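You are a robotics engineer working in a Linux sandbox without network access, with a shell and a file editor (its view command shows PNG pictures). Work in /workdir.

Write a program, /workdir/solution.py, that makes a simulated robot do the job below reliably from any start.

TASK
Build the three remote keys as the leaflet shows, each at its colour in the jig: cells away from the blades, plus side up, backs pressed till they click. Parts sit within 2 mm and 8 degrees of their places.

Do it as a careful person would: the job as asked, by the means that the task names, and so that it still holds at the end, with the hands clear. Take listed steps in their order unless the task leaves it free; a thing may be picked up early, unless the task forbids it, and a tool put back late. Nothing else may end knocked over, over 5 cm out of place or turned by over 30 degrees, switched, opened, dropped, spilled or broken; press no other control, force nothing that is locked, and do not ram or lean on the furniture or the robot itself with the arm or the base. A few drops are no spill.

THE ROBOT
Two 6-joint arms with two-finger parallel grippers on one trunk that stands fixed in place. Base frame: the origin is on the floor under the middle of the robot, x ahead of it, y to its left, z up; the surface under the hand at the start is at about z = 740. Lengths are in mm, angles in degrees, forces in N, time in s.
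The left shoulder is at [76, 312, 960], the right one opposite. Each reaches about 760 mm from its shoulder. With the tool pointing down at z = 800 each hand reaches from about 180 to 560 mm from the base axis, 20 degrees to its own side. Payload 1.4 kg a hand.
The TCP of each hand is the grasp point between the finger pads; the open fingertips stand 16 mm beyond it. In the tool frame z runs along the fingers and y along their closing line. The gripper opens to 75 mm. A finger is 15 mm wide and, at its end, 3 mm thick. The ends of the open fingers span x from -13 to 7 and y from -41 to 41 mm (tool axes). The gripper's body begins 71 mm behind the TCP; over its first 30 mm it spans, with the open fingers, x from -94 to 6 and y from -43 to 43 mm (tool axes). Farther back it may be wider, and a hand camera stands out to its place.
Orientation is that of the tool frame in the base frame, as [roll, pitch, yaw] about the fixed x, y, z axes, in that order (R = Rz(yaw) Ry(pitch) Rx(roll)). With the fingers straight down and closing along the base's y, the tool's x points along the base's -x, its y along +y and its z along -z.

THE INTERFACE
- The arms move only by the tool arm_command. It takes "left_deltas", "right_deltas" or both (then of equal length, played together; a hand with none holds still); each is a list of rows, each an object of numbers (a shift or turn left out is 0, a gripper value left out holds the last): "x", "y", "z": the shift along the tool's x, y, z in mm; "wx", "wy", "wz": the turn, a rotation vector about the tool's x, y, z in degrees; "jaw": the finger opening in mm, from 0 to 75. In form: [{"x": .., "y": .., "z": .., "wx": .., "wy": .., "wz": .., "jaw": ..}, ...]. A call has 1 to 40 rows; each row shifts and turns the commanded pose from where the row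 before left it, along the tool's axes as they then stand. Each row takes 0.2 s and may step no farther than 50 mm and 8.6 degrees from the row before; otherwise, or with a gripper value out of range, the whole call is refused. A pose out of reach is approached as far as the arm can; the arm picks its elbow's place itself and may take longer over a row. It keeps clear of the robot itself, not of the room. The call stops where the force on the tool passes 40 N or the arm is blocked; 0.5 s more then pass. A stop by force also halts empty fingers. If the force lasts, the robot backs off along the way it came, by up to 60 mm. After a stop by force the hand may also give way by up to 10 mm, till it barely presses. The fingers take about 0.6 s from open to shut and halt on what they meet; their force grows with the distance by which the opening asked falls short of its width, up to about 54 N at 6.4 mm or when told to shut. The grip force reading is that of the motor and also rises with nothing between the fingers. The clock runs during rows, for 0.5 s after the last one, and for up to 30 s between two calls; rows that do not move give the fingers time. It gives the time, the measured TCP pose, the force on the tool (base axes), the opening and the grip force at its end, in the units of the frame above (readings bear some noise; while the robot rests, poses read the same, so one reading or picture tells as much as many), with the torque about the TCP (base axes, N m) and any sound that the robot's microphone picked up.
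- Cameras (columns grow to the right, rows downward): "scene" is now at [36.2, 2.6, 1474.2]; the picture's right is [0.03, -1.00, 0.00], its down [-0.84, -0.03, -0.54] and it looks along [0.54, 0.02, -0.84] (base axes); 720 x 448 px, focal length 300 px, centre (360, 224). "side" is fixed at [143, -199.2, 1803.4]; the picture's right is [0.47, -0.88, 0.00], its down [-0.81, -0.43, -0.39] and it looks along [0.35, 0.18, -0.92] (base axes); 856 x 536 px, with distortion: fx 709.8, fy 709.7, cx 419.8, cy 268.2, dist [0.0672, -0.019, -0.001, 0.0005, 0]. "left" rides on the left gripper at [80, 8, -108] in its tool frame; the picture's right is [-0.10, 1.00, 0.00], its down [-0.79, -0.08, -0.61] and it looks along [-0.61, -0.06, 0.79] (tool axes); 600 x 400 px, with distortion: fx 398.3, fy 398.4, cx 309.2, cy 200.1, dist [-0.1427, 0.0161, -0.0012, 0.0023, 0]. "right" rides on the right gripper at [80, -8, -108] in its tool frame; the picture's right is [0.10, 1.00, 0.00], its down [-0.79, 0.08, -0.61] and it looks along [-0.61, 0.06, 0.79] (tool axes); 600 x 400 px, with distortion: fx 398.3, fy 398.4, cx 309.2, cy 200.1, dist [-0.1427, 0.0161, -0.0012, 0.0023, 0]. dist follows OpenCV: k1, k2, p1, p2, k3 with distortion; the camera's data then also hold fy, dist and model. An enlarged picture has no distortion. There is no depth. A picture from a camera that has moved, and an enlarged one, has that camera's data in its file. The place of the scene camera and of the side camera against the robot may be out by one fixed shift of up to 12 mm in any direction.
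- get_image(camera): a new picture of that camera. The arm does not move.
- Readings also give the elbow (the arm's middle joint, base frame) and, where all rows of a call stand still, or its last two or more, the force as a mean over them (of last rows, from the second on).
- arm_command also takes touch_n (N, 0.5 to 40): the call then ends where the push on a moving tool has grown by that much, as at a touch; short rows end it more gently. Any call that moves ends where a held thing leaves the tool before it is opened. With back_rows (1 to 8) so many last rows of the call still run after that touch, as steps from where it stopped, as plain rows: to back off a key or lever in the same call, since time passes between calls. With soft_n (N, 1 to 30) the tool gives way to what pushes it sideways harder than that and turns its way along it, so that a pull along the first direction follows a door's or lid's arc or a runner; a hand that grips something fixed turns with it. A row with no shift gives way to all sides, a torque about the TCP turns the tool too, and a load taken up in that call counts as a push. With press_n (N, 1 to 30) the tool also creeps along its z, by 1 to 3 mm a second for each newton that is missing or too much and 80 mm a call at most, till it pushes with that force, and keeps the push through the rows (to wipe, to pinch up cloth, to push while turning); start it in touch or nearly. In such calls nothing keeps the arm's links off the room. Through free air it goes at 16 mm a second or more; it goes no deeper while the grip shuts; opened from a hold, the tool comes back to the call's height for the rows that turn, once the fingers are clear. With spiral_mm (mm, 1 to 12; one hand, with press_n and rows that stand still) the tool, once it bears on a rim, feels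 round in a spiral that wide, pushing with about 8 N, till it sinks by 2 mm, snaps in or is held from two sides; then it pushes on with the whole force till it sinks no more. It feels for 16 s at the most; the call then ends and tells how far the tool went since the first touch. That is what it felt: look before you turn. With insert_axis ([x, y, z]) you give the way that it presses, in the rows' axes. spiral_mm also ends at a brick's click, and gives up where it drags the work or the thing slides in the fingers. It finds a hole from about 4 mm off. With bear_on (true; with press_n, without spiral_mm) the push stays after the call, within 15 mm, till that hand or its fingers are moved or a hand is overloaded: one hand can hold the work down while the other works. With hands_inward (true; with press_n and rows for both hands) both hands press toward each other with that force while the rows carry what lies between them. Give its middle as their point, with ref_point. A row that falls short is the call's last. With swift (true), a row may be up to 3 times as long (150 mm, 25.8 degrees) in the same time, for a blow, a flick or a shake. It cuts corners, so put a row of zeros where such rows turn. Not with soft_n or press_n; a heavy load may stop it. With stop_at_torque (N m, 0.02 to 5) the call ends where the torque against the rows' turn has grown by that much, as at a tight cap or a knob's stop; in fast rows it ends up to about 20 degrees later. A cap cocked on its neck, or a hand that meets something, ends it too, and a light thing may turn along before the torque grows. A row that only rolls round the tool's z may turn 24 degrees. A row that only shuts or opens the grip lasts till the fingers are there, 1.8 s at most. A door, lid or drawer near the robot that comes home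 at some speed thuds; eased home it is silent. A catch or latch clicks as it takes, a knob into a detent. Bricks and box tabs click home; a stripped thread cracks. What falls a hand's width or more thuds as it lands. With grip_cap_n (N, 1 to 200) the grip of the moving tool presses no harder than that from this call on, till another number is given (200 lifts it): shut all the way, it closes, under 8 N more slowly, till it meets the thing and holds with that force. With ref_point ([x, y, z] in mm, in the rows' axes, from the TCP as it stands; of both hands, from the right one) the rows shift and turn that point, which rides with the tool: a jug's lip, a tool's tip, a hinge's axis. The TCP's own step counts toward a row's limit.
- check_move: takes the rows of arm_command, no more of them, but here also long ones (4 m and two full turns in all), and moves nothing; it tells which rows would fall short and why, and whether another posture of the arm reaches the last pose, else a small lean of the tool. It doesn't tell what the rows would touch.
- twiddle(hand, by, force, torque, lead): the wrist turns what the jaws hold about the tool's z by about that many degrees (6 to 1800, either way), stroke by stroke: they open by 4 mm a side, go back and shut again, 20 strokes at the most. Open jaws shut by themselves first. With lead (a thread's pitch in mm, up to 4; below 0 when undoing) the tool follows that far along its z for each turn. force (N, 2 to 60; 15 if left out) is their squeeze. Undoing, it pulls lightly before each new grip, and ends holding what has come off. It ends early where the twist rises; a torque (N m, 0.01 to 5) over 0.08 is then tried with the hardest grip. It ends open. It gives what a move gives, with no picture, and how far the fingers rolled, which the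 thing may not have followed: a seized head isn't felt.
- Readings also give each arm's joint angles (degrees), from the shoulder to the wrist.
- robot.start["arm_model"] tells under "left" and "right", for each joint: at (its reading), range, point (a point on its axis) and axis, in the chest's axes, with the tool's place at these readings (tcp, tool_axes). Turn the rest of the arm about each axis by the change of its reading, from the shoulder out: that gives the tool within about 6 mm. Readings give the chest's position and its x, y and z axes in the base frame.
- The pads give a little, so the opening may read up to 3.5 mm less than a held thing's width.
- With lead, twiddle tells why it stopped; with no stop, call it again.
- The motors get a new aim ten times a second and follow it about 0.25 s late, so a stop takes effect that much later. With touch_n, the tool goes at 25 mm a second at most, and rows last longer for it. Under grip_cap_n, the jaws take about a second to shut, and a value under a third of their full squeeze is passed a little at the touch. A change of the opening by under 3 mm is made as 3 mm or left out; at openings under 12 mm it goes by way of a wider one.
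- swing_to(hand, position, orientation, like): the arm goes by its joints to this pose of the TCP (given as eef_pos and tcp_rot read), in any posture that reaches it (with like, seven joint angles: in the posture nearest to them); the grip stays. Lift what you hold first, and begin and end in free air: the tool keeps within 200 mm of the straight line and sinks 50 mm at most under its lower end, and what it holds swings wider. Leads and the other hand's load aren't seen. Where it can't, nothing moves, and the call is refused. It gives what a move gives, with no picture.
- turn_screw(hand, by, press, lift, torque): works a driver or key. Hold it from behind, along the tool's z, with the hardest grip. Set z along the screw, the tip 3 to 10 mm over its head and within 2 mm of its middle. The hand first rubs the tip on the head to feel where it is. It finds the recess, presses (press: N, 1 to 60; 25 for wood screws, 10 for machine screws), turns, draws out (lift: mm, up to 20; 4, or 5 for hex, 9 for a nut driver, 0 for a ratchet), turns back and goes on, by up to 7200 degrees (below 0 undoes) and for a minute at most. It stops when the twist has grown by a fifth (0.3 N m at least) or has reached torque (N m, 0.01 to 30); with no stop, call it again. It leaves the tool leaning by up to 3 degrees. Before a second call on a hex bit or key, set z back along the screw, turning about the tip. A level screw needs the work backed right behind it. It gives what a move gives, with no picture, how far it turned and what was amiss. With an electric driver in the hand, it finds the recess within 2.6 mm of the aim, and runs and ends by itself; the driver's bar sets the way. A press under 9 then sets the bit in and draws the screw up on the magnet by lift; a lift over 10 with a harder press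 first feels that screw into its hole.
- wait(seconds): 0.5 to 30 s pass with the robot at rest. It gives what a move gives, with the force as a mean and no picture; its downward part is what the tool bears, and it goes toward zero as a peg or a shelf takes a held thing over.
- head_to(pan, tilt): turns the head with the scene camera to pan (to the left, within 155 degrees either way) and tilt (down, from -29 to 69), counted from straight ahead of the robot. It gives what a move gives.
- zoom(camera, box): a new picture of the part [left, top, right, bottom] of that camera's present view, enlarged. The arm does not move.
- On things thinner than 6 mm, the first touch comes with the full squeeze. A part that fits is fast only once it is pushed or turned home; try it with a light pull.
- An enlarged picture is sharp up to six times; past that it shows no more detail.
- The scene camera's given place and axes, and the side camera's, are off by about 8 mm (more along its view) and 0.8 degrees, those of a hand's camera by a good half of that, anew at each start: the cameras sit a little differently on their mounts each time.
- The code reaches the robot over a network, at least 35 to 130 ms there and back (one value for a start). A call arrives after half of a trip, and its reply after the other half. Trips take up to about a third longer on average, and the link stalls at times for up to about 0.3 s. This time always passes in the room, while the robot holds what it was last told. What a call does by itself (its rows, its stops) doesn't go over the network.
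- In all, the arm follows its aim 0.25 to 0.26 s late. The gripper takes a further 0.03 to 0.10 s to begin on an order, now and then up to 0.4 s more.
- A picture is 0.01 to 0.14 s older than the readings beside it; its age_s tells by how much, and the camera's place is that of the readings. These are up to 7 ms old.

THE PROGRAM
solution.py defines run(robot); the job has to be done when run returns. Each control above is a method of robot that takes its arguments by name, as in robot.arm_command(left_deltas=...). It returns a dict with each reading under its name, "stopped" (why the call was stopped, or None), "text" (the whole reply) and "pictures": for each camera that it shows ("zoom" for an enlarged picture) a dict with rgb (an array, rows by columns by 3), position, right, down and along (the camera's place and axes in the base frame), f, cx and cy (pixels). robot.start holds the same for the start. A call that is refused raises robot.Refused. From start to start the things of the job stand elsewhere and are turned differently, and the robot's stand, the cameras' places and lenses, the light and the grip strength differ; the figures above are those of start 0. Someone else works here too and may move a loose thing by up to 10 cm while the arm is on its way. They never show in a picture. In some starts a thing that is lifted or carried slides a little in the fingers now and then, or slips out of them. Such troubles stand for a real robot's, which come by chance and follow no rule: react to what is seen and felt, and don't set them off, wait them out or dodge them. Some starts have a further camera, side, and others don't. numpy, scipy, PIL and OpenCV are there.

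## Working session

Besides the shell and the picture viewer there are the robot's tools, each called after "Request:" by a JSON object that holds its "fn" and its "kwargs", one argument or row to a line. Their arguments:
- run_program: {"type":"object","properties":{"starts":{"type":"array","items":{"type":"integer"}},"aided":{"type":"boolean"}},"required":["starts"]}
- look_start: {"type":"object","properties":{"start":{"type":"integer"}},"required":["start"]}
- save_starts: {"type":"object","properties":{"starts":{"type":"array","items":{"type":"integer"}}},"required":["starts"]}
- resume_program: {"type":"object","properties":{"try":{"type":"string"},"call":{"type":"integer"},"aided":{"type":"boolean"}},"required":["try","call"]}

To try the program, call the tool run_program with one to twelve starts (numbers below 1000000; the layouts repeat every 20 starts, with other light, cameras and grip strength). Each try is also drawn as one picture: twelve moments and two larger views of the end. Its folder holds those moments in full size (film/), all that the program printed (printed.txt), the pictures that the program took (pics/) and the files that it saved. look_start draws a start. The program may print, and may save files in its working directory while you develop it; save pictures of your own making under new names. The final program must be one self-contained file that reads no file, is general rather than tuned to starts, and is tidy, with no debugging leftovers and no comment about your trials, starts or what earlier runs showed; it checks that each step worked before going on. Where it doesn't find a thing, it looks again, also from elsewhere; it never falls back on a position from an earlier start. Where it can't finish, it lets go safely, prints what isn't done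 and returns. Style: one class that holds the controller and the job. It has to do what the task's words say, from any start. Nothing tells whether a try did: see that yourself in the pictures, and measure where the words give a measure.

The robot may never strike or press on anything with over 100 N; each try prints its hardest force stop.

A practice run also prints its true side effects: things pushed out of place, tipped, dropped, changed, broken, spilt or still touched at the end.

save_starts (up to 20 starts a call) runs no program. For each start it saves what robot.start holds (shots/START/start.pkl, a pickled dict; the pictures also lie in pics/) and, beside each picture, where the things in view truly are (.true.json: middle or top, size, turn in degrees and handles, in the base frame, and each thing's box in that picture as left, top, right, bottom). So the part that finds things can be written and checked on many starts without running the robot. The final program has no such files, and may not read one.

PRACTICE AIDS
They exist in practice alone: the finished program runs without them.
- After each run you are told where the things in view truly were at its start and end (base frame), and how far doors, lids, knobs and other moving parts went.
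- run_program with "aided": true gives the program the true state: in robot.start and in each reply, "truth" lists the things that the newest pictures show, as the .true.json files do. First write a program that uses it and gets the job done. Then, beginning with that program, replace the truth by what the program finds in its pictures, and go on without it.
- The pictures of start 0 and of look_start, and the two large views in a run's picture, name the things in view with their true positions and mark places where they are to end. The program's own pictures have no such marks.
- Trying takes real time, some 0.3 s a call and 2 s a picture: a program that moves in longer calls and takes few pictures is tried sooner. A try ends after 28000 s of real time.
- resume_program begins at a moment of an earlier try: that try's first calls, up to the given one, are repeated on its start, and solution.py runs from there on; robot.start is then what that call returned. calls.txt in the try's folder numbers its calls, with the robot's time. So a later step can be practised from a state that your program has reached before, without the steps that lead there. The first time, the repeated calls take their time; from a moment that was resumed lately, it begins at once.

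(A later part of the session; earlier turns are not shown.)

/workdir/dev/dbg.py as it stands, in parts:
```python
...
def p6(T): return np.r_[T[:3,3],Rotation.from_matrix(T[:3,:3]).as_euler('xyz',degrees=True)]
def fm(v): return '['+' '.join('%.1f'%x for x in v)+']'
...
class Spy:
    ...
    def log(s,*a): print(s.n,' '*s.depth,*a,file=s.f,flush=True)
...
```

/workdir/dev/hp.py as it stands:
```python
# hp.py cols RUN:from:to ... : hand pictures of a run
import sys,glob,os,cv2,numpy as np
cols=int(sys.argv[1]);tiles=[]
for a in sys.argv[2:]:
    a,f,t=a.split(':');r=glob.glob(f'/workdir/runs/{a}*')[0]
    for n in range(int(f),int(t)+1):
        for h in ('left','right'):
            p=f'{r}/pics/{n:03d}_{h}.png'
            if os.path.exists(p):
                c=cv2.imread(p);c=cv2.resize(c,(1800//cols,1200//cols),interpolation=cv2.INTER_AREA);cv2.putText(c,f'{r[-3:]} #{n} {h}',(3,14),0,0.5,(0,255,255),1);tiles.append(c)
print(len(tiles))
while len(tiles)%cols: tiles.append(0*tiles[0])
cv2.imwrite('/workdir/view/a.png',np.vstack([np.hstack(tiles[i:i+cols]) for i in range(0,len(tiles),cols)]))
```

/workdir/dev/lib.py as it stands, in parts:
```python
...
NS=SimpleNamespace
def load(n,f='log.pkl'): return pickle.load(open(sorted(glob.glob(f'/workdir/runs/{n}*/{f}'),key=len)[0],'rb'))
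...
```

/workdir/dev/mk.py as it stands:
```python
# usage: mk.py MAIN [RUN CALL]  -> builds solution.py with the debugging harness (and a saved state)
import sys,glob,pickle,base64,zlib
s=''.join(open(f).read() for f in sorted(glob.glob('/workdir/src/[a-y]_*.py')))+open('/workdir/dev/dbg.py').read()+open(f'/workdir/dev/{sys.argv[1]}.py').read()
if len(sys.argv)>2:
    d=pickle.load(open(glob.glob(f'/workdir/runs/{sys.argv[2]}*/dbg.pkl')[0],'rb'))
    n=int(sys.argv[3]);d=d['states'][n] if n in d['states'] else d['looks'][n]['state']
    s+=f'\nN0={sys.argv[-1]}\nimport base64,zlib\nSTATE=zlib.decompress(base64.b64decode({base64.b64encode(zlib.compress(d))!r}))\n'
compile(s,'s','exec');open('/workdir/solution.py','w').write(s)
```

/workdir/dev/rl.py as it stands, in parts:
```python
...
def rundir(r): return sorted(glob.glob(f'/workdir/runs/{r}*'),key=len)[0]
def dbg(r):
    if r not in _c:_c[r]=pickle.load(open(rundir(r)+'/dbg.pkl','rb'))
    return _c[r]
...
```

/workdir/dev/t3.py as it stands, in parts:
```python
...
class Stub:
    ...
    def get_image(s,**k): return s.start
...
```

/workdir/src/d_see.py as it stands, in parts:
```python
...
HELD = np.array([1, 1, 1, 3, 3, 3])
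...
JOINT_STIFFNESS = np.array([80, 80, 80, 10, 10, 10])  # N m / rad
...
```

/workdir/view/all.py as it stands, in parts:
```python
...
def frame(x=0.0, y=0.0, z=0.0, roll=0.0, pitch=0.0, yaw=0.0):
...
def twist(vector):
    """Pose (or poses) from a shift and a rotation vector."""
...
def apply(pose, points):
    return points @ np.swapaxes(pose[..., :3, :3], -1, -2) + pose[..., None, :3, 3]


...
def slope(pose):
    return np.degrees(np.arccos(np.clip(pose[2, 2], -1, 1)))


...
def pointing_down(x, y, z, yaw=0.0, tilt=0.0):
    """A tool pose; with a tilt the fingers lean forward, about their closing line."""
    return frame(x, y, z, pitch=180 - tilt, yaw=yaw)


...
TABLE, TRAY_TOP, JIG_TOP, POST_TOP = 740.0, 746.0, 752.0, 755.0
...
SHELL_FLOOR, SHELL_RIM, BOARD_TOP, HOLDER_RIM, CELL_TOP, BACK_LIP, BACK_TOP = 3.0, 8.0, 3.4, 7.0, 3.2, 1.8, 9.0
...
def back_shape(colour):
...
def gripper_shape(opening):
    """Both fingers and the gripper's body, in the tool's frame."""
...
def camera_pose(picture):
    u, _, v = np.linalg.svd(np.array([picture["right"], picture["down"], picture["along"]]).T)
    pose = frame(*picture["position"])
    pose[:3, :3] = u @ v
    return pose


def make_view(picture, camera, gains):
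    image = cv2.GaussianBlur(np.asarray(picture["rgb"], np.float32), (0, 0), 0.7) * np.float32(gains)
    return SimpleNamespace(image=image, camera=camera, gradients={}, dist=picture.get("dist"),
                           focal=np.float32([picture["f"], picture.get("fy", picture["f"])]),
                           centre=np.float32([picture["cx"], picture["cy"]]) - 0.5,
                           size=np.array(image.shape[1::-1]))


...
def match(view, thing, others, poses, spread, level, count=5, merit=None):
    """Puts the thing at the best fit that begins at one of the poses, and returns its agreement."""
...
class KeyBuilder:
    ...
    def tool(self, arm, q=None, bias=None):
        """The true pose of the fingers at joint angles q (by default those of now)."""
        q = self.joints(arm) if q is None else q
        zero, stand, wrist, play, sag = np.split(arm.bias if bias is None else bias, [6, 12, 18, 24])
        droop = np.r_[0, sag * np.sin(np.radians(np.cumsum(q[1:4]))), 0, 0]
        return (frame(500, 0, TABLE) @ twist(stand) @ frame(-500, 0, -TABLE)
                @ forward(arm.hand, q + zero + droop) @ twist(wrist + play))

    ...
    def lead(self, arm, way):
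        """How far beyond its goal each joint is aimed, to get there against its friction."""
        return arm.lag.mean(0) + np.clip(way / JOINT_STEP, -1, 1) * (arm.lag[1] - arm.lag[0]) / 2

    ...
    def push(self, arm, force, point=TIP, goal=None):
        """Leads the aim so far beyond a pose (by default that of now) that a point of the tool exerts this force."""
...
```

View /workdir/view/a.png

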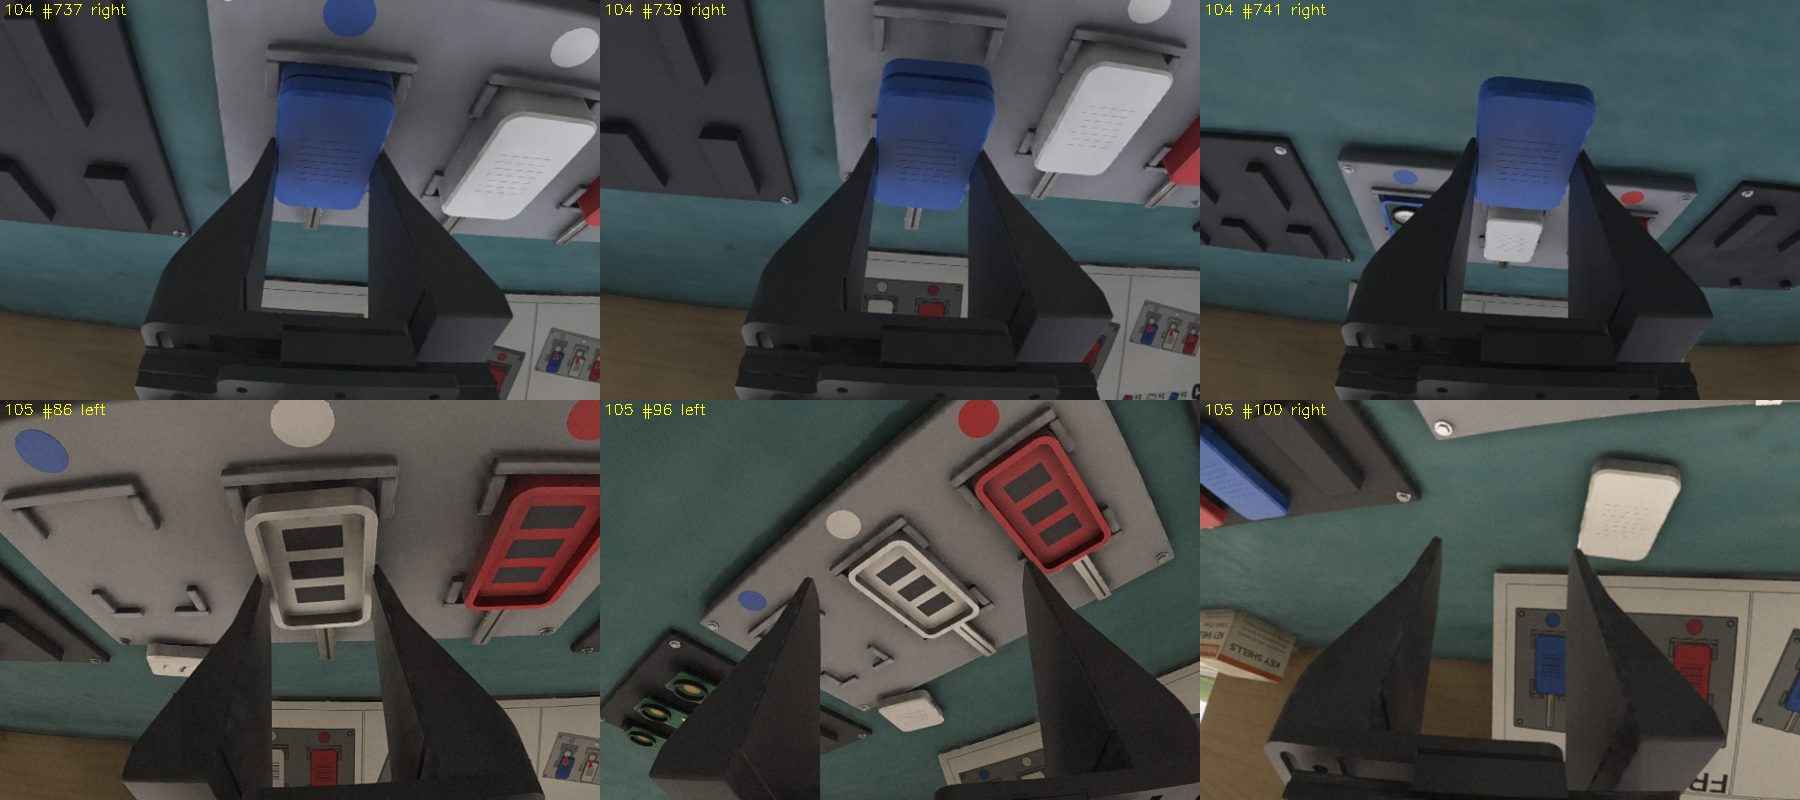

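```bash
cd /workdir; for r in runs/03[2-7]_* runs/041_*; do a=$(grep -c "left the tool" $r/log.txt); b=$(grep -c "not where it was" $r/log.txt); c=$(grep -E "pressed (1[7-9]|2|3)" $r/log.txt | wc -l); [ "$a$b$c" != "000" ] && echo "$r slip $a moved $b hard $c"; done; ls -d runs/03[2-7]_* runs/041_* | wc -l; cat runs/03[2-7]_*/log.txt runs/041_*/log.txt | grep -o "pressed [0-9]*" | sort | uniq -c; cat dev/dbg.py dev/m1.py dev/m2.py; python3 dev/hp.py 3 042_start104:700:739
```

```text
runs/032_start42 slip 2 moved 10 hard 0
runs/032_start55 slip 4 moved 0 hard 0
runs/033_start41 slip 0 moved 1 hard 0
runs/033_start42 slip 0 moved 1 hard 0
runs/034_start41 slip 2 moved 0 hard 0
runs/034_start42 slip 0 moved 1 hard 0
runs/034_start45 slip 0 moved 1 hard 0
runs/035_start41 slip 0 moved 5 hard 0
runs/035_start42 slip 0 moved 16 hard 0
runs/036_start61 slip 0 moved 2 hard 0
runs/036_start63 slip 0 moved 0 hard 1
runs/037_start71 slip 0 moved 0 hard 1
runs/037_start72 slip 3 moved 0 hard 0
43
     75 pressed 11
     25 pressed 14
      1 pressed 17
      1 pressed 23
      1 pressed 5
      2 pressed 8

import pickle,os,time,traceback
Trouble=(RuntimeError,ValueError)
np.set_printoptions(precision=1,suppress=True,linewidth=200)
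def p6(T): return np.r_[T[:3,3],Rotation.from_matrix(T[:3,:3]).as_euler('xyz',degrees=True)]
def fm(v): return '['+' '.join('%.1f'%x for x in v)+']'
def draw(im,view,things,others,sc=1):
    for t in things:
        e=seen_edges(view,t,others)
        if not len(e):continue
        u,n=project_edges(view,inv(view.camera)@t.pose,e);gp,s=edge_gaps(view,u,n,e,2)
        for a,b,k in zip((u+.5)*sc-.5,n,(abs(gp)<.8)&(s>3)):
            d=b[::-1]*[1,-1]*1.3;cv2.line(im,tuple(((a-d)*16).astype(int)),tuple(((a+d)*16).astype(int)),(0,255,255) if k else (255,0,255),1,cv2.LINE_AA,4)
class Spy:
    def __init__(s,r): s.r=r;s.start=r.start;s.Refused=r.Refused;s.n=globals().get('N0',0);s.pic=None;s.truth=None;s.calls=[];s.f=open('log.txt','w');s.depth=0
    def log(s,*a): print(s.n,' '*s.depth,*a,file=s.f,flush=True)
    def __getattr__(s,name):
        def f(**k):
            s.n+=1;r=getattr(s.r,name)(**k)
            if r.get('pictures'): s.pic=list(r['pictures'].values())[0];s.truth=r.get('truth')
            if 'time' in r and 'left_eef_pos' in r: s.calls.append((s.n,{a:b for a,b in r.items() if a not in('pictures','truth')},{h:a.aim.copy() for h,a in s.k.arms.items()}))
            if r.get('stopped'): s.log('STOPPED',r['stopped'])
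            for l in r['text'].split('\n'):
                if any(w in l.lower() for w in('sound','click','thud','heard')): s.log('SOUND',l,[a for a in r if 'left' not in a and 'right' not in a])
            return r
        return f
class Debug(KeyBuilder):
    def __init__(s,robot):
        super().__init__(Spy(robot));s.robot.k=s;s.log=s.robot.log;s.all=list(s.parts);s.zooms={};s.looks={};s.states={};s.heads={}
    def state(s):
        return pickle.dumps(dict(gains=s.gains,head=s.head,fix=[f.pose for f in s.fixtures],nests=s.nests,parts=[(p.pose,[n for n in('FIXED','FLAT','FREE','LEANING','SEEN') if globals()[n] is p.spread]+[p.last]) for p in s.all],minus=[p.shape is MINUS_UP for p in s.all],closed=s.closed,kept=[s.ix(p) for p in s.parts],
          built={c:{k:s.ix(p) for k,p in b.items()} for c,b in s.built.items()},arms={h:{**vars(a),'part':s.ix(a.part)} for h,a in s.arms.items()},reading={a:b for a,b in s.reading.items() if a not in('pictures','truth','text','arm_model')}))
    def ix(s,p): return None if p is None else [q is p for q in s.all].index(True)
    def restore(s,b):
        s.all=list(s.parts);d=pickle.loads(b);s.gains=d.get('gains',s.gains);s.head=d['head'];s.nests=d['nests'];s.fixtures=[SimpleNamespace(shape=f,pose=p,spread=FIXED) for f,p in zip([jig_shape(list(s.nests)),tray_shape(LEFT_POSTS),tray_shape(RIGHT_POSTS)],d['fix'])];s.jig=s.fixtures[0]
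        for p,(T,n) in zip(s.parts,d['parts']):p.pose=T;p.spread=globals()[n[0]];p.last=n[1] if len(n)>1 else None
        s.built={c:{k:s.parts[i] for k,i in b.items()} for c,b in d['built'].items()};s.reading=d['reading']
        for h,a in d['arms'].items(): vars(s.arms[h]).update(a);s.arms[h].part=None if a['part'] is None else s.parts[a['part']]
        s.closed=d.get('closed',set());s.parts=[s.all[i] for i in d.get('kept',range(12))]
        for p,m in zip(s.all,d.get('minus',[])):p.shape=MINUS_UP if m else p.shape
        for c in s.closed:s.all[COLOURS.index(c)].shape=key_shape(c)
    def head_view(s,*a):
        v=super().head_view(*a);cv2.imwrite(f'h{s.robot.n:04d}.png',v.image[:,:,::-1].clip(0,255).round().astype(np.uint8))
        s.heads[s.robot.n]=dict(state=s.state() if s.nests else None,view={a:b for a,b in vars(v).items() if a not in('image','gradients')},truth=s.robot.truth);return v
    def locate_hand(s,arm,picture):
        T=s.tool(arm);v=super().locate_hand(arm,picture);s.lv=v;v.jump=offset(T,s.tool(arm));return v
    def look(s,arm,part=None,colour=None):
        parts=[part] if part else [];ot=[]
        st=s.state();s.lv=None;s.held_view=None;n=s.robot.n+1
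        try: return super().look(arm,part,colour)
        finally:
            p=s.robot.pic;v=s.lv;im=cv2.resize((255*(p['rgb'][:,:,::-1]/255.)**.7).astype(np.uint8),None,fx=1.5,fy=1.5,interpolation=cv2.INTER_CUBIC);o='look '+arm.hand[0]
            s.looks[n]=dict(state=st,hand=arm.hand,parts=[s.ix(q) for q in parts],colour=colour,cam={a:b for a,b in p.items() if a!='rgb'},q=s.joints(arm),tool=s.tool(arm),share=getattr(v,'share',None),truth=s.robot.truth)
            cv2.imwrite(f'r{n:04d}.png',p['rgb'][:,:,::-1])
            if v is not None:
                ot=s.things()+[s.gripper(arm,s.tool(arm))];draw(im,v,[t for t in s.things() if t is not arm.part],ot,1.5)
                o+=' cam %.2f/%d/%d'%getattr(v,'share',(0,0,0))+' jump %.1f %.1f'%(norm(v.jump[:3]),norm(v.jump[3:]))
            if s.held_view:
                hv,h,f=s.held_view;draw(im,hv,[h],f,1.5);o+=' held %.2f '%hv.share+fm(p6(frame(pitch=180)@h.pose))+(' at '+fm(p6(arm.part.pose)) if arm.part and arm.part.pose is not None else '')
            for q in parts if v else []: o+=f' {q.kind} '+('LOST' if q.pose is None else '%.2f '%agreement(v,q,ot)[0]+fm(p6(q.pose))+'F'*(q.spread is FLAT)+'-'*(q.shape is MINUS_UP))
            s.log(o);cv2.imwrite(f'o{n:04d}.jpg',im,[1,88])
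    def servo(s,arm,goal,tolerance,point=TIP,*a,**k):
        n=super().servo(arm,goal,tolerance,point,*a,**k);T=s.tool(arm)
        s.log('servo',n,'left',fm(np.r_[((T-goal)@point)[:3],Rotation.from_matrix(T[:3,:3]@goal[:3,:3].T).as_rotvec(degrees=True)]),'F',fm(s.reading[arm.hand+'_ft_force']));return n
    def set_jaw(s,arm,o):
        super().set_jaw(arm,o);s.log('jaw %.1f'%o,s.reading[arm.hand+'_opening'],s.reading[arm.hand+'_gripper_force'])
    def plan(s,part,seat,*a):
        t=time.time();r=super().plan(part,seat,*a)
        if r[1]: T=part.pose@r[2].pose;s.log('plan %.0f'%r[0],r[1].hand,'turn',r[3],'tool',fm(p6(T@frame(pitch=180))),'w',r[2].width,'%.1fs'%(time.time()-t))
        return r
    def finish(s):
        pickle.dump(dict(zooms=s.zooms,heads=s.heads,looks=s.looks,states=s.states,calls=s.robot.calls),open('dbg.pkl','wb'))
def _wrap(name):
    def f(s,*a,**k):
        if s.nests: s.states.setdefault(s.robot.n,s.state())
        s.log(name.upper(),*[getattr(x,'hand',None) or (f'{x.kind}{s.ix(x)}' if hasattr(x,'kind') else x if isinstance(x,(str,int)) else '') for x in a]);s.robot.depth+=1
        try: return getattr(KeyBuilder,name)(s,*a,**k)
        except Trouble as e: s.log('TROUBLE',name,e);raise
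        finally:
            s.robot.depth-=1
            if s.nests: s.states[s.robot.n]=s.state()
    f.__name__=name;setattr(Debug,name,f)
for _n in('pick','set_down','insert','survey','calibrate','snap_on','tuck_in','nudge','fit_part','recover','let_go','turn_over','drag','search'):
    if hasattr(KeyBuilder,_n):_wrap(_n)
def run(robot):
    k=Debug(robot)
    try: main(k)
    except Exception: print(traceback.format_exc()[-700:]);k.log(traceback.format_exc())
    finally: k.finish()
def main(k):
    k.build()
def main(k):
    k.restore(STATE);k.prepare=lambda:None;k.build()
8
```

View /workdir/view/a.png

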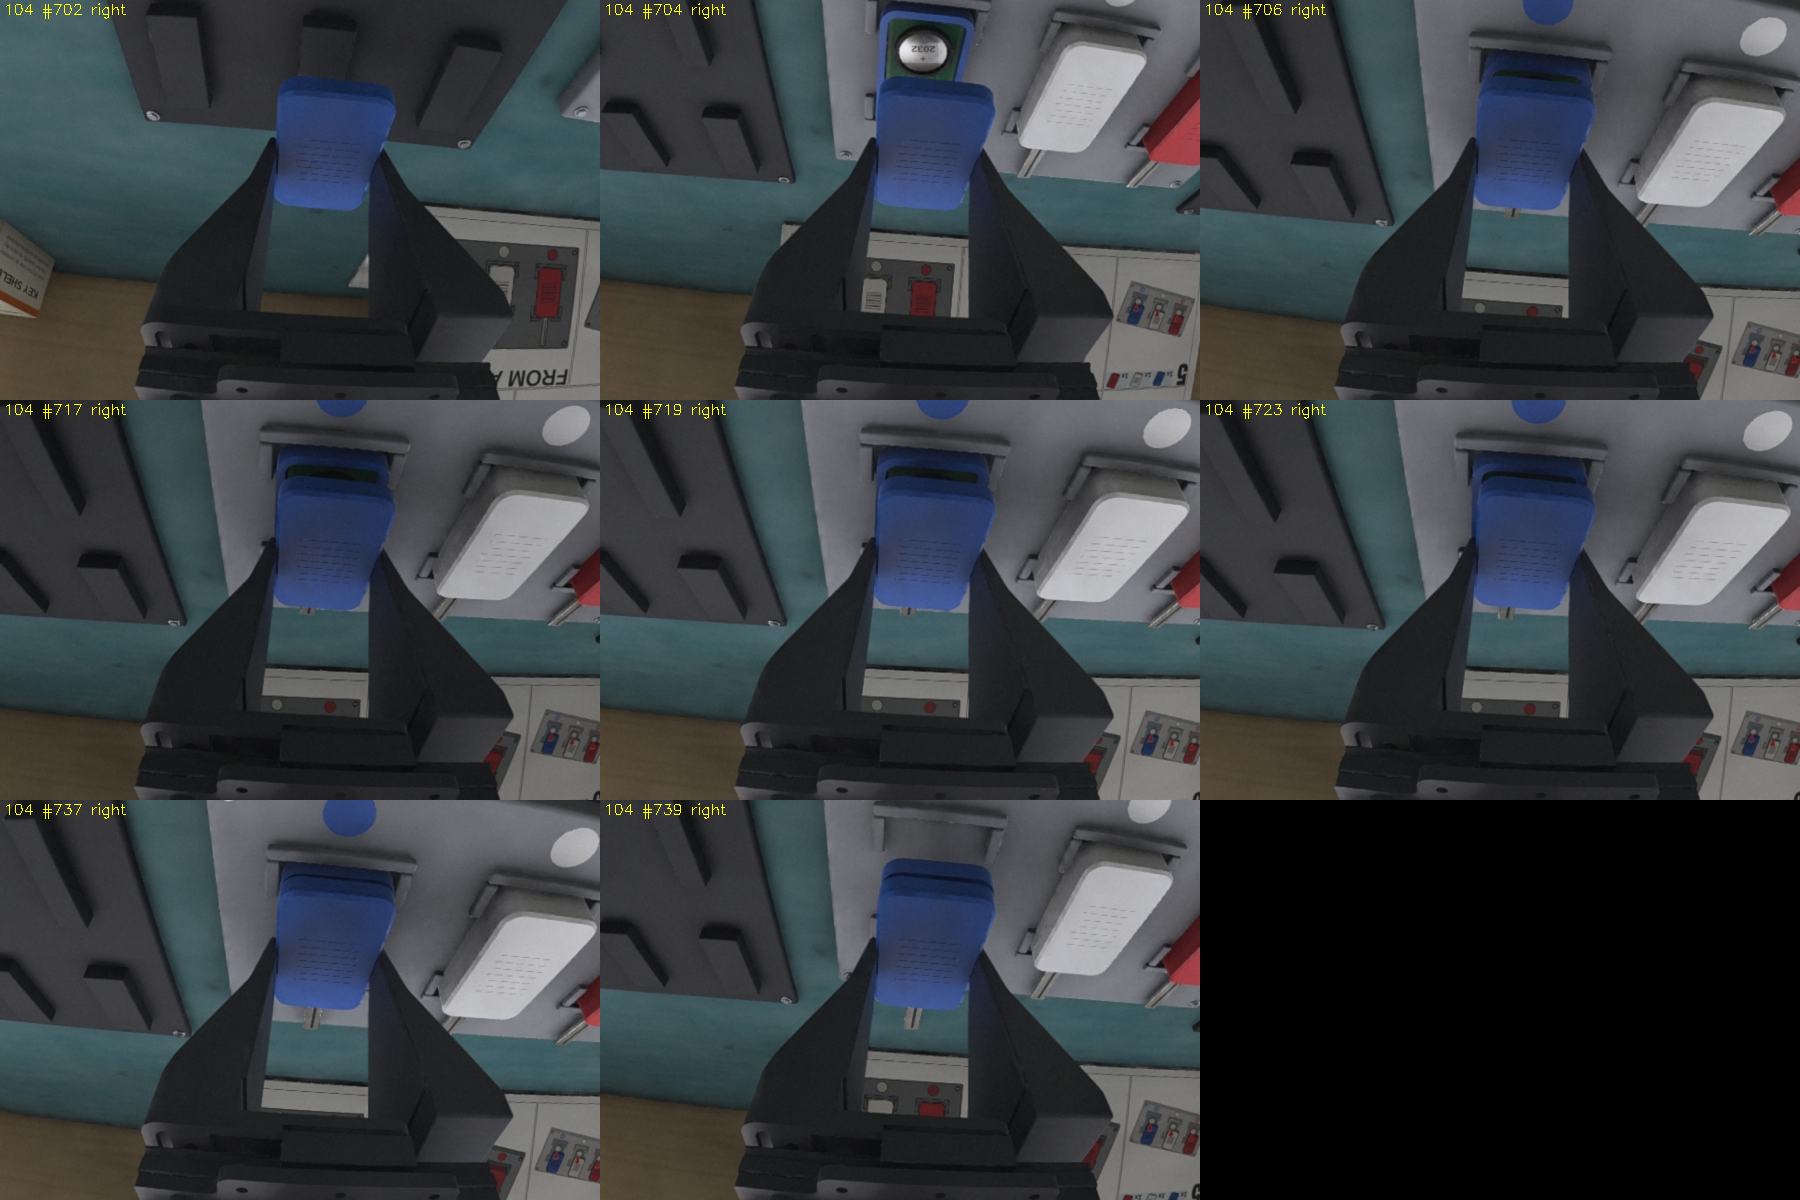

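```bash
cd /workdir; for r in 036_start63 037_start71; do grep -B9 -A16 -E "pressed (23)" runs/$r/log.txt | cut -c1-190; echo $r; done; sed -n 676,700p runs/042_start104/calls.txt | tr '\n' ';'
```

```text
551    SNAP_ON right white 0
551     TUCK_IN right white 0
559      servo 8 left [-0.2 0.7 0.5 0.0 0.1 0.1] F [-1.8 -1.2 -1.0]
560      look r cam 0.64/437/2 jump 0.4 0.1 held 0.73 [-7.2 0.0 -18.7 -38.9 -1.1 -91.0] at [470.7 72.5 765.3 2.0 -0.6 7.2]
560      servo 0 left [-0.7 0.7 0.6 0.1 0.3 0.1] F [-1.8 -1.2 -1.0]
562      servo 2 left [0.6 0.7 0.1 0.2 -0.2 0.0] F [-1.2 -0.3 0.2]
563      look r cam 0.63/417/2 jump 0.2 0.2 held 0.76 [-7.2 0.0 -18.7 -38.9 -1.2 -90.9] at [472.3 72.5 761.3 1.9 -1.4 7.2]
570      tucked 2.9 [-2.3 -2.3 1.0]
572     jaw 60.0 67.0 56.0
578     pressed 23 [-1.5 -1.3 20.9]
580     look r cam 0.63/412/2 jump 1.0 0.2 held 0.86 [-7.2 0.0 -18.7 -39.0 -1.2 -90.9] at [469.7 70.5 759.9 0.8 0.4 7.6]
582     look r cam 0.71/412/1 jump 0.9 0.2 held 0.83 [-7.2 -0.0 -18.6 -39.0 -1.2 -90.9] at [469.4 70.2 782.0 0.8 0.6 7.6]
582     TUCK_IN right white 0
583      servo 1 left [0.4 0.5 -1.0 0.0 -0.0 0.1] F [9.2 3.8 -3.4]
584      look r cam 0.65/425/2 jump 0.6 0.1 held 0.77 [-7.2 0.0 -18.7 -38.9 -1.3 -91.0] at [471.4 72.0 764.0 2.0 -1.0 6.8]
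586      servo 2 left [-0.1 -0.3 0.0 -0.1 0.3 -0.0] F [0.5 0.2 -2.4]
587      look r cam 0.65/437/2 jump 0.3 0.1 held 0.80 [-7.2 0.0 -18.7 -38.9 -1.2 -91.0] at [470.3 71.0 764.5 1.7 -0.7 6.7]
587      servo 0 left [-0.0 -0.5 -0.2 -0.2 0.2 -0.3] F [0.5 0.2 -2.4]
590      servo 3 left [0.9 0.7 0.8 0.3 -0.5 -0.2] F [-0.4 -0.5 2.6]
591      look r cam 0.62/424/2 jump 0.5 0.1 held 0.76 [-7.2 0.0 -18.7 -38.9 -1.3 -91.0] at [471.6 72.3 762.4 2.1 -1.5 6.8]
595      tucked 1.7 [-0.4 -1.9 2.5]
597     jaw 60.0 67.0 55.6
598     SOUND heard: snap ['stopped', 'text', 'time', 'chest position', 'chest axes', 'head pan, tilt', 'heard', 'truth', 'pictures']
598     pressed 8 [4.9 3.2 7.2]
599     SOUND heard: pop ['stopped', 'text', 'time', 'chest position', 'chest axes', 'head pan, tilt', 'heard', 'truth', 'pictures']
600     look r cam 0.62/411/2 jump 1.1 0.1 held 0.85 [-7.2 0.0 -18.6 -39.0 -1.3 -90.9] at [469.6 70.6 760.1 0.5 -0.2 6.9]
036_start63
037_start71
676 721.7 s arm_command;677 723.0 s arm_command;678 724.4 s arm_command;679 725.6 s arm_command;680 726.8 s arm_command;681 728.0 s arm_command;682 729.3 s arm_command;683 730.5 s arm_command;684 731.8 s arm_command;685 733.0 s arm_command;686 734.4 s arm_command;687 734.5 s get_image;688 736.3 s arm_command;689 736.4 s get_image;690 739.3 s arm_command;691 739.4 s get_image;692 741.7 s arm_command;693 741.8 s get_image;694 742.6 s arm_command;695 743.5 s arm_command;696 745.3 s arm_command;697 747.9 s arm_command;698 752.2 s arm_command;699 755.8 s arm_command;700 755.9 s get_image;
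```

```bash
cd /workdir; cat > dev/m5.py <<'EOF'
def main(k):
    arm=k.arms['right'];q=arm.motors;tool=k.tool(arm,q);P=np.array([0,0,17,1.])
    lev=np.array([((k.tool(arm,q+0.01*e)-tool)@P)[:3] for e in np.eye(6)])/np.radians(10)
    arm.aim=q+k.lead(arm,0*q)+np.degrees(lev@[0,0,-2]/JOINT_STIFFNESS)
    print(k.reading['right_ft_force'],k.reading['right_wrist_torque'],k.reading['right_opening'],fm(p6(tool)))
    for x in (-22,22):
        pt=inv(tool)@frame(x,0.1*x)@tool@P
        for f in (8,11,14,17,20):
            if k.clicked: break
            k.push(arm,[0,0,-f],pt);print(x,f,k.reading['right_ft_force'],k.reading['right_wrist_torque'],k.reading.get('heard'),fm(p6(k.tool(arm))))
        k.push(arm,[0,0,-2],P);k.robot.get_image(camera='right')
EOF
python3 dev/mk.py m5
```

```text
(no output)
```

Request:
{"fn": "resume_program", "kwargs": {
  "try": "042_start104",
  "call": 686,
  "aided": true
}}

```text
start 104: the program ran to its end; ended at 750 s after 14 calls; force stops 0; side effects: fob shell blue is still touched; fob back blue is still touched; picture: runs/043_start104/film.png
truly, at the start (base frame, mm): key shell middle [458.0, 299.0, 759.0], turned -84.0 degrees; circuit board middle [486.0, -126.0, 759.0], turned -84.0 degrees; coin cell middle [549.0, 364.0, 754.0], turned -89.0 degrees; key shell middle [470.0, 233.0, 759.0], turned -75.0 degrees; circuit board middle [489.0, -188.0, 759.0], turned -82.0 degrees; coin cell middle [551.0, 306.0, 757.0], turned -79.0 degrees; key shell middle [456.0, 370.0, 759.0], turned -85.0 degrees; circuit board middle [499.0, -253.0, 759.0], turned -84.0 degrees; coin cell middle [560.0, 245.0, 757.0], turned -84.0 degrees; key back middle [704.0, -185.0, 744.0], turned 49.0 degrees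; key back middle [623.0, -65.0, 748.0], turned -64.0 degrees; key back middle [582.0, -180.0, 754.0], turned -84.0 degrees
truly, at the end (base frame, mm): key shell middle [499.0, 133.0, 756.0], turned -84.0 degrees; circuit board middle [488.0, 56.0, 759.0], turned -84.0 degrees; coin cell middle [479.0, -21.0, 760.0], turned -79.0 degrees; key shell middle [507.0, 58.0, 756.0], turned -84.0 degrees; circuit board middle [494.0, -19.0, 759.0], turned -84.0 degrees; coin cell middle [464.0, 129.0, 760.0], turned 158.0 degrees; key shell middle [515.0, -16.0, 756.0], turned -84.0 degrees; circuit board middle [479.0, 131.0, 759.0], turned -83.0 degrees; coin cell middle [473.0, 55.0, 760.0], turned 94.0 degrees; key back middle [479.0, 131.0, 763.0], turned 96.0 degrees; key back middle [487.0, 56.0, 763.0], turned -84.0 degrees; key back middle [495.0, -19.0, 764.0], turned -84.0 degrees; leaflet middle [769.0, 122.0, 873.0], turned -85.0 degrees
[2.2, 1.5, 2.1] [0.02, 0.02, -0.01] 37.0 [493.0 -18.0 777.3 179.8 18.7 -173.0]
-22 8 [-4.2, -3.3, 5.9] [0.06, 0.0, 0.0] None [493.0 -18.5 777.2 180.0 18.7 -173.0]
-22 11 [-0.6, -0.6, 9.3] [0.07, 0.04, 0.06] None [492.9 -18.2 777.1 -180.0 18.8 -173.0]
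-22 14 [0.1, -0.2, 12.2] [0.17, 0.07, 0.07] None [492.7 -18.1 776.5 179.9 19.0 -173.0]
-22 17 [-0.2, -0.1, 14.5] [0.12, 0.09, 0.04] None [492.7 -18.1 776.5 179.9 19.0 -173.0]
-22 20 [0.0, -0.2, 17.4] [0.17, 0.08, 0.04] None [492.7 -18.1 776.3 179.9 19.1 -173.0]
22 8 [3.9, 2.6, 5.7] [0.05, 0.02, 0.05] None [493.0 -18.0 777.7 179.8 19.3 -173.1]
22 11 [2.7, 0.4, 8.7] [0.06, -0.01, -0.02] None [492.6 -18.1 777.3 179.8 19.2 -173.1]
22 14 [2.4, 0.8, 11.8] [0.17, -0.07, -0.04] None [491.7 -18.3 777.2 179.8 19.0 -173.1]
22 17 [5.7, 2.1, 15.6] [0.15, -0.01, 0.01] None [491.3 -17.9 776.9 179.6 18.8 -173.1]
22 20 [2.1, 0.3, 18.7] [0.2, -0.14, -0.02] None [490.2 -18.0 776.1 179.5 18.7 -173.0]
```

```bash
cd /workdir/dev; export OMP_NUM_THREADS=1; cat rl.py | head -40; cat > gd.py <<'EOF'
from rl import *
import re
rows=[]
for r in sorted(glob.glob('/workdir/runs/03[2-7]_*')+glob.glob('/workdir/runs/041_*')+[x for a in sys.argv[1:] for x in glob.glob(f'/workdir/runs/{a}_*')]):
    try: D=pickle.load(open(r+'/dbg.pkl','rb'))
    except Exception: continue
    for m in re.finditer(r'^(\d+) +pressed (\d+)',open(r+'/log.txt').read(),re.M):
        n=int(m[1]);ks=sorted(D['looks']);a=[k for k in ks if k>n]
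        if len(a)<2: continue
        o=[]
        for k in a[:2]:
            L=D['looks'][k];A=pickle.loads(L['state'])['arms'][D['looks'][a[0]]['hand']]
            tips=np.array([(x,y*A['width']/2,16) for x in(-5.2,5.2) for y in(-1,1)])
            o.append(apply(inv(A['hold']),tips)[:,2].min()-BACK_LIP)
        L=D['looks'][a[0]];o.append(apply(L['tool'],tips)[:,2].min()-JIG_TOP-SHELL_RIM)
        rows.append(o+[int(m[2]),A['width'],180-slope(L['tool'])])
        if o[1]<0.9 or int(m[2])>14: print(r[-11:],n,np.round(rows[-1],1))
R=np.array(rows);print(len(R));print(np.percentile(R,[0,5,25,50,75,95,100],axis=0).round(1))
EOF
python3 gd.py
```

```text
# replay helpers: rebuild the state at a look of a run
from lib import *
exec(open('/workdir/dev/dbg.py').read().split('def _wrap')[0].replace("open('log.txt','w')","open('/dev/null','w')"))
np.set_printoptions(precision=2,suppress=True,linewidth=170)
_c={}
def rundir(r): return sorted(glob.glob(f'/workdir/runs/{r}*'),key=len)[0]
def dbg(r):
    if r not in _c:_c[r]=pickle.load(open(rundir(r)+'/dbg.pkl','rb'))
    return _c[r]
def at(r,n):
    L=dbg(r)['looks'][n];d=pickle.loads(L['state']);pic={**L['cam'],'rgb':cv2.imread(f'{rundir(r)}/r{n:04d}.png')[:,:,::-1]}
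    k=KeyBuilder(NS(start=d['reading'],get_image=lambda camera:{'pictures':{camera:pic}}));Debug.restore(k,L['state'])
    return k,k.arms[L['hand']],pic,[k.all[i] for i in L['parts']]
def topdown(view,pose,z,w,h,s=12):
    x,y=np.meshgrid(np.arange(-w,w,1/s),np.arange(h,-h,-1/s));return np.clip(sample(view,project(view,apply(inv(view.camera)@pose,np.stack([x,y,0*x+z],-1))))[:,:,::-1],0,255)
032_start45 670 [ 0.6  0.6  2.2 11.  68.  19.8]
035_start55 685 [-0.4 -0.4 -0.2 11.  38.   9.7]
036_start61 571 [-0.3 -0.3  0.1 11.  38.  15.5]
036_start62 535 [-0.  -0.   0.  11.  38.  10.3]
036_start63 578 [ 1.3  1.2  2.8 23.  68.  39.9]
036_start64 618 [ 0.4  0.4  0.4 11.  38.  39.7]
036_start68 682 [ 0.7  0.7  1.1 11.  38.  24.8]
037_start68 612 [-0.  -0.   0.3 14.  38.  25.5]
037_start70 615 [ 0.9  0.8  1.7 11.  68.  45.2]
037_start71 574 [-0.6 -0.7  0.5 17.  68.  40.7]
037_start72 681 [ 0.8  0.8  0.7 11.  38.  10.3]
037_start77 686 [ 0.4  0.3  0.3 11.  38.  20.1]
037_start78 476 [ 0.7  0.7  1.  11.  38.  29.5]
037_start79 601 [-0.1 -0.   1.3 11.  68.  40.2]
041_start51 483 [-0.1 -0.1  0.5 14.  38.  30.2]
041_start51 537 [ 0.8  0.8  1.6 14.  68.  40.6]
041_start54 559 [ 0.2  0.2  0.6 11.  38.  39.6]
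041_start88 625 [ 0.2  0.2  0.6 11.  38.  24.6]
041_start91 506 [ 0.   0.   1.1 11.  68.  40.3]
105
[[-0.6 -0.7 -0.2  5.  38.   0.7]
 [-0.  -0.   0.4 11.  38.   4.8]
 [ 1.1  1.1  1.2 11.  38.  10.9]
 [ 1.5  1.5  1.6 11.  38.  26.5]
 [ 2.1  2.   2.1 14.  38.  39.6]
 [ 3.7  4.   4.3 14.  68.  40.6]
 [ 6.4  6.4  6.3 23.  68.  46.5]]
```

```bash
cd /workdir/dev; export OMP_NUM_THREADS=1; sed -i 's/if o\[1\]<0.9 or int(m\[2\])>14/if o[1]>2.6/' gd.py; python3 gd.py; cat > x.py <<'EOF'
from rl import *
import json
r='/workdir/runs/042_start104/pics/'
def pic(n):
    p=json.load(open(r+f'{n:03d}_right.json'));p['rgb']=cv2.imread(r+f'{n:03d}_right.png')[:,:,::-1];return p
nom=camera_pose(dict(position=[80,-8,-108],right=[.1,1,0],down=[-.79,.08,-.61],along=[-.61,.06,.79]))
rng=np.random.default_rng(0)
v=make_view(pic(16),nom,1.);f=NS(shape=gripper_shape(70),pose=None)
print(match(v,f,[],twist(rng.normal(size=(12000,6))*[8,7,8,0,0,0]),np.array([8,8,8,.5,.5,.5]),2));mount=inv(f.pose)@v.camera
for n in (702,723,737,739):
    v=make_view(pic(n),mount,1.);F=[NS(shape=gripper_shape(37.3),pose=np.eye(4))]
    h0=inv(pointing_down(0,0,8,0,20)@frame(-2,0,3.6-16));b=NS(shape=back_shape('blue'),pose=None)
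    s=match(v,b,F,h0@twist(rng.normal(size=(8000,6))*[3,1,3,3,8,3]),HELD*2,2,5)
    tips=np.array([(x,y*19,16) for x in(-5.2,5.2) for y in(-1,1)]);print(n,round(s,2),(apply(inv(b.pose),tips)[:,2]-BACK_LIP).round(1))
EOF
python3 x.py
```

```text
035_start44 658 [ 3.2  3.2  2.5 11.  38.   1.1]
036_start64 668 [ 6.4  6.4  6.3 14.  38.  18.7]
037_start70 710 [ 6.2  6.2  5.2 11.  38.  15.2]
037_start71 661 [ 2.7  2.6  2.8 11.  38.  40.6]
037_start73 632 [ 4.4  4.4  5.1 14.  38.  39.2]
037_start77 596 [ 3.8  4.6  4.8 11.  38.  31.9]
037_start77 645 [ 4.8  4.7  4.6 11.  38.  22.1]
041_start54 607 [ 2.9  2.9  2.6 11.  38.  10.7]
041_start94 557 [ 4.1  4.1  5.  11.  68.  39.6]
105
[[-0.6 -0.7 -0.2  5.  38.   0.7]
 [-0.  -0.   0.4 11.  38.   4.8]
 [ 1.1  1.1  1.2 11.  38.  10.9]
 [ 1.5  1.5  1.6 11.  38.  26.5]
 [ 2.1  2.   2.1 14.  38.  39.6]
 [ 3.7  4.   4.3 14.  68.  40.6]
 [ 6.4  6.4  6.3 23.  68.  46.5]]
0.9766667072933498
702 0.94 [ 2.2  1.9 -1.4 -1.7]
723 0.92 [ 2.4  2.  -1.2 -1.5]
737 0.86 [ 2.4  2.2 -1.2 -1.4]
739 0.87 [ 2.4  2.1 -1.2 -1.5]
```

```bash
cd /workdir/dev; export OMP_NUM_THREADS=1; cat > gd2.py <<'EOF'
from rl import *
import re
for a in sys.argv[1:]:
    r,n=a.split(':');n=int(n);D=dbg(r);txt=open(rundir(r)+'/log.txt').read()
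    m=[m for m in re.finditer(r'^(\d+) +PICK back(\d+)',txt,re.M) if int(m[1])<n][-1];p0=int(m[1]);i=int(m[2])
    ks=[k for k in sorted(D['looks']) if p0<k<n+8];o=f'{a} back{i} ';first=True
    for k,k2 in zip(ks,ks[1:]):
        S=pickle.loads(D['looks'][k2]['state']);A=S['arms'][D['looks'][k]['hand']];A0=pickle.loads(D['looks'][k]['state'])['arms'][D['looks'][k]['hand']]
        T,sp=S['parts'][i];tips=np.array([(x,y*A['width']/2,16) for x in(-5.2,5.2) for y in(-1,1)])
        if first:
            t=min([t for t in D['looks'][k]['truth'] if t['name']=='key back'],key=lambda t:norm(t['centre']-T[:3,3]));o+=f"true z0 {t['centre'][2]-4.5} tilt {t['tilt']} |";first=False
        if A0['part'] is None and A['part'] is None: o+=f' {k}:z{T[2,3]:.1f}/s{slope(T):.0f}{sp[0][:2]}'
        elif A['part'] is not None: o+=f" {k}:m{apply(inv(A['hold']),tips)[:,2].min()-BACK_LIP:.1f}"
    print(o)
EOF
python3 gd2.py 036_start64:668 037_start70:710 037_start73:632 037_start77:596 037_start77:645 041_start94:557 035_start55:685 036_start61:571 036_start62:535 037_start68:612 037_start71:574 037_start79:601 041_start51:483 041_start91:506
```

```text
036_start64:668 back8 true z0 749.5 tilt 0 | 626:z749.0/s0FL 628:z749.0/s0FL 630:z749.0/s0FL 634:m1.7 637:m1.6 639:m1.5 641:m6.4 645:m6.4 655:m6.4 657:m6.4
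037_start70:710 back8 true z0 749.5 tilt 0 | 663:z749.0/s0FL 665:z749.0/s0FL 669:z749.0/s0FL 681:m2.3 684:m2.3 686:m6.1 688:m6.2 693:m6.2 695:m6.2 699:m6.2
037_start73:632 back6 true z0 739.5 tilt 0 | 591:z740.0/s0FL 593:z740.0/s0FL 595:z740.0/s0FL 597:z740.0/s0FL 599:z740.0/s0FL 601:m3.1 604:m4.5 606:m4.5 608:m4.5 616:m4.5 618:m4.5 620:m4.4
037_start77:596 back6 true z0 739.5 tilt 0 | 551:z740.0/s0FL 553:z740.0/s0FL 556:z740.0/s0FL 569:z740.0/s0FL 571:m1.2 574:m1.4 576:m4.9 578:m4.9 582:m5.0 584:m5.0 586:m3.8
037_start77:645 back7 true z0 749.5 tilt 0 | 604:z749.0/s0FL 606:z749.0/s0FL 609:z749.0/s0FL 616:m2.2 619:m2.1 621:m2.0 623:m2.1 627:m4.8 633:m4.8 637:m4.8Traceback (most recent call last):
  File "/workdir/dev/gd2.py", line 11, in <module>
    t=min([t for t in D['looks'][k]['truth'] if t['name']=='key back'],key=lambda t:norm(t['centre']-T[:3,3]));o+=f"true z0 {t['centre'][2]-4.5} tilt {t['tilt']} |";first=False
  File "/workdir/dev/gd2.py", line 11, in <lambda>
    t=min([t for t in D['looks'][k]['truth'] if t['name']=='key back'],key=lambda t:norm(t['centre']-T[:3,3]));o+=f"true z0 {t['centre'][2]-4.5} tilt {t['tilt']} |";first=False
                                                                                                     ~^^^^^^
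TypeError: 'NoneType' object is not subscriptable
```

```bash
cd /workdir/dev; export OMP_NUM_THREADS=1; sed -i "s/        if first:/        if T is None: continue\n        if first:/" gd2.py; python3 gd2.py 041_start94:557 035_start55:685 036_start61:571 036_start62:535 037_start68:612 037_start71:574 037_start79:601 041_start51:483 041_start91:506 037_start77:686 041_start88:625; cd ..; python3 dev/hp.py 3 042_start104:680:702
```

```text
041_start94:557 back6 true z0 739.5 tilt 0 | 509:z739.5/s1FR 511:z740.3/s1SE 513:z740.2/s1SE 515:z740.1/s2SE 520:z740.0/s2SE 523:m1.4 526:m1.5 528:m4.1 530:m4.1 543:m4.1 545:m4.1 547:m4.1
035_start55:685 back8 true z0 749.5 tilt 0 | 659:z749.0/s0FL 661:z749.0/s0FL 663:z749.0/s0FL 665:m1.4 668:m-0.6 670:m-0.5 672:m-0.4 674:m-0.4 677:m-0.4
036_start61:571 back7 true z0 749.5 tilt 0 | 542:z749.0/s0FL 544:z749.0/s0FL 546:z749.0/s0FL 548:m1.6 551:m-0.3 553:m-0.3 555:m-0.3 558:m-0.2 560:m-0.3
036_start62:535 back7 true z0 749.5 tilt 0 | 506:z749.0/s0FL 508:z749.0/s0FL 511:z749.0/s0FL 513:m1.7 516:m-0.0 518:m0.0 520:m0.0 524:m0.0 527:m-0.0
037_start68:612 back7 true z0 749.5 tilt 0 | 569:z749.0/s0FL 571:z749.0/s0FL 573:z749.0/s0FL 575:z749.0/s0FL 578:z749.0/s0FL 583:m0.3 586:m0.1 588:m0.0 590:m-0.0 600:m-0.0 603:m-0.0
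037_start71:574 back7 true z0 742.5 tilt 12 | 506:z742.9/s10SE 508:z742.9/s10SE 521:z742.9/s10SE 534:z742.9/s10SE 544:m1.2 547:m-0.5 549:m-0.6 551:m-0.7 561:m-0.6 564:m-0.6
037_start79:601 back7 true z0 742.5 tilt 12 | 567:z743.6/s11SE 569:z743.3/s10SE 572:z743.3/s10SE 574:m1.1 577:m0.0 579:m-0.0 581:m-0.0 585:m-0.0 588:m-0.0 590:m-0.1
041_start51:483 back6 true z0 739.5 tilt 0 | 446:z740.0/s0FL 448:z740.0/s0FL 451:z740.0/s0FL 457:m1.4 460:m-0.1 462:m-0.1 464:m-0.1 469:m-0.0 471:m-0.1
041_start91:506 back7 true z0 742.5 tilt 12 | 462:z743.0/s10SE 464:z743.0/s10SE 466:z743.0/s10SE 479:z743.0/s10SE 482:m1.6 485:m-0.0 487:m-0.0 489:m0.1 493:m0.1 495:m0.0
037_start77:686 back8 true z0 749.5 tilt 0 | 653:z749.0/s0FL 655:z749.0/s0FL 658:z749.0/s0FL 662:m1.1 665:m0.3 667:m0.3 669:m0.3 674:m0.4 676:m0.4
041_start88:625 back7 true z0 749.5 tilt 0 | 592:z749.0/s0FL 594:z749.0/s0FL 596:z749.0/s0FL 598:m1.2 601:m0.3 603:m0.3 605:m0.3 612:m0.2 614:m0.2
7
```

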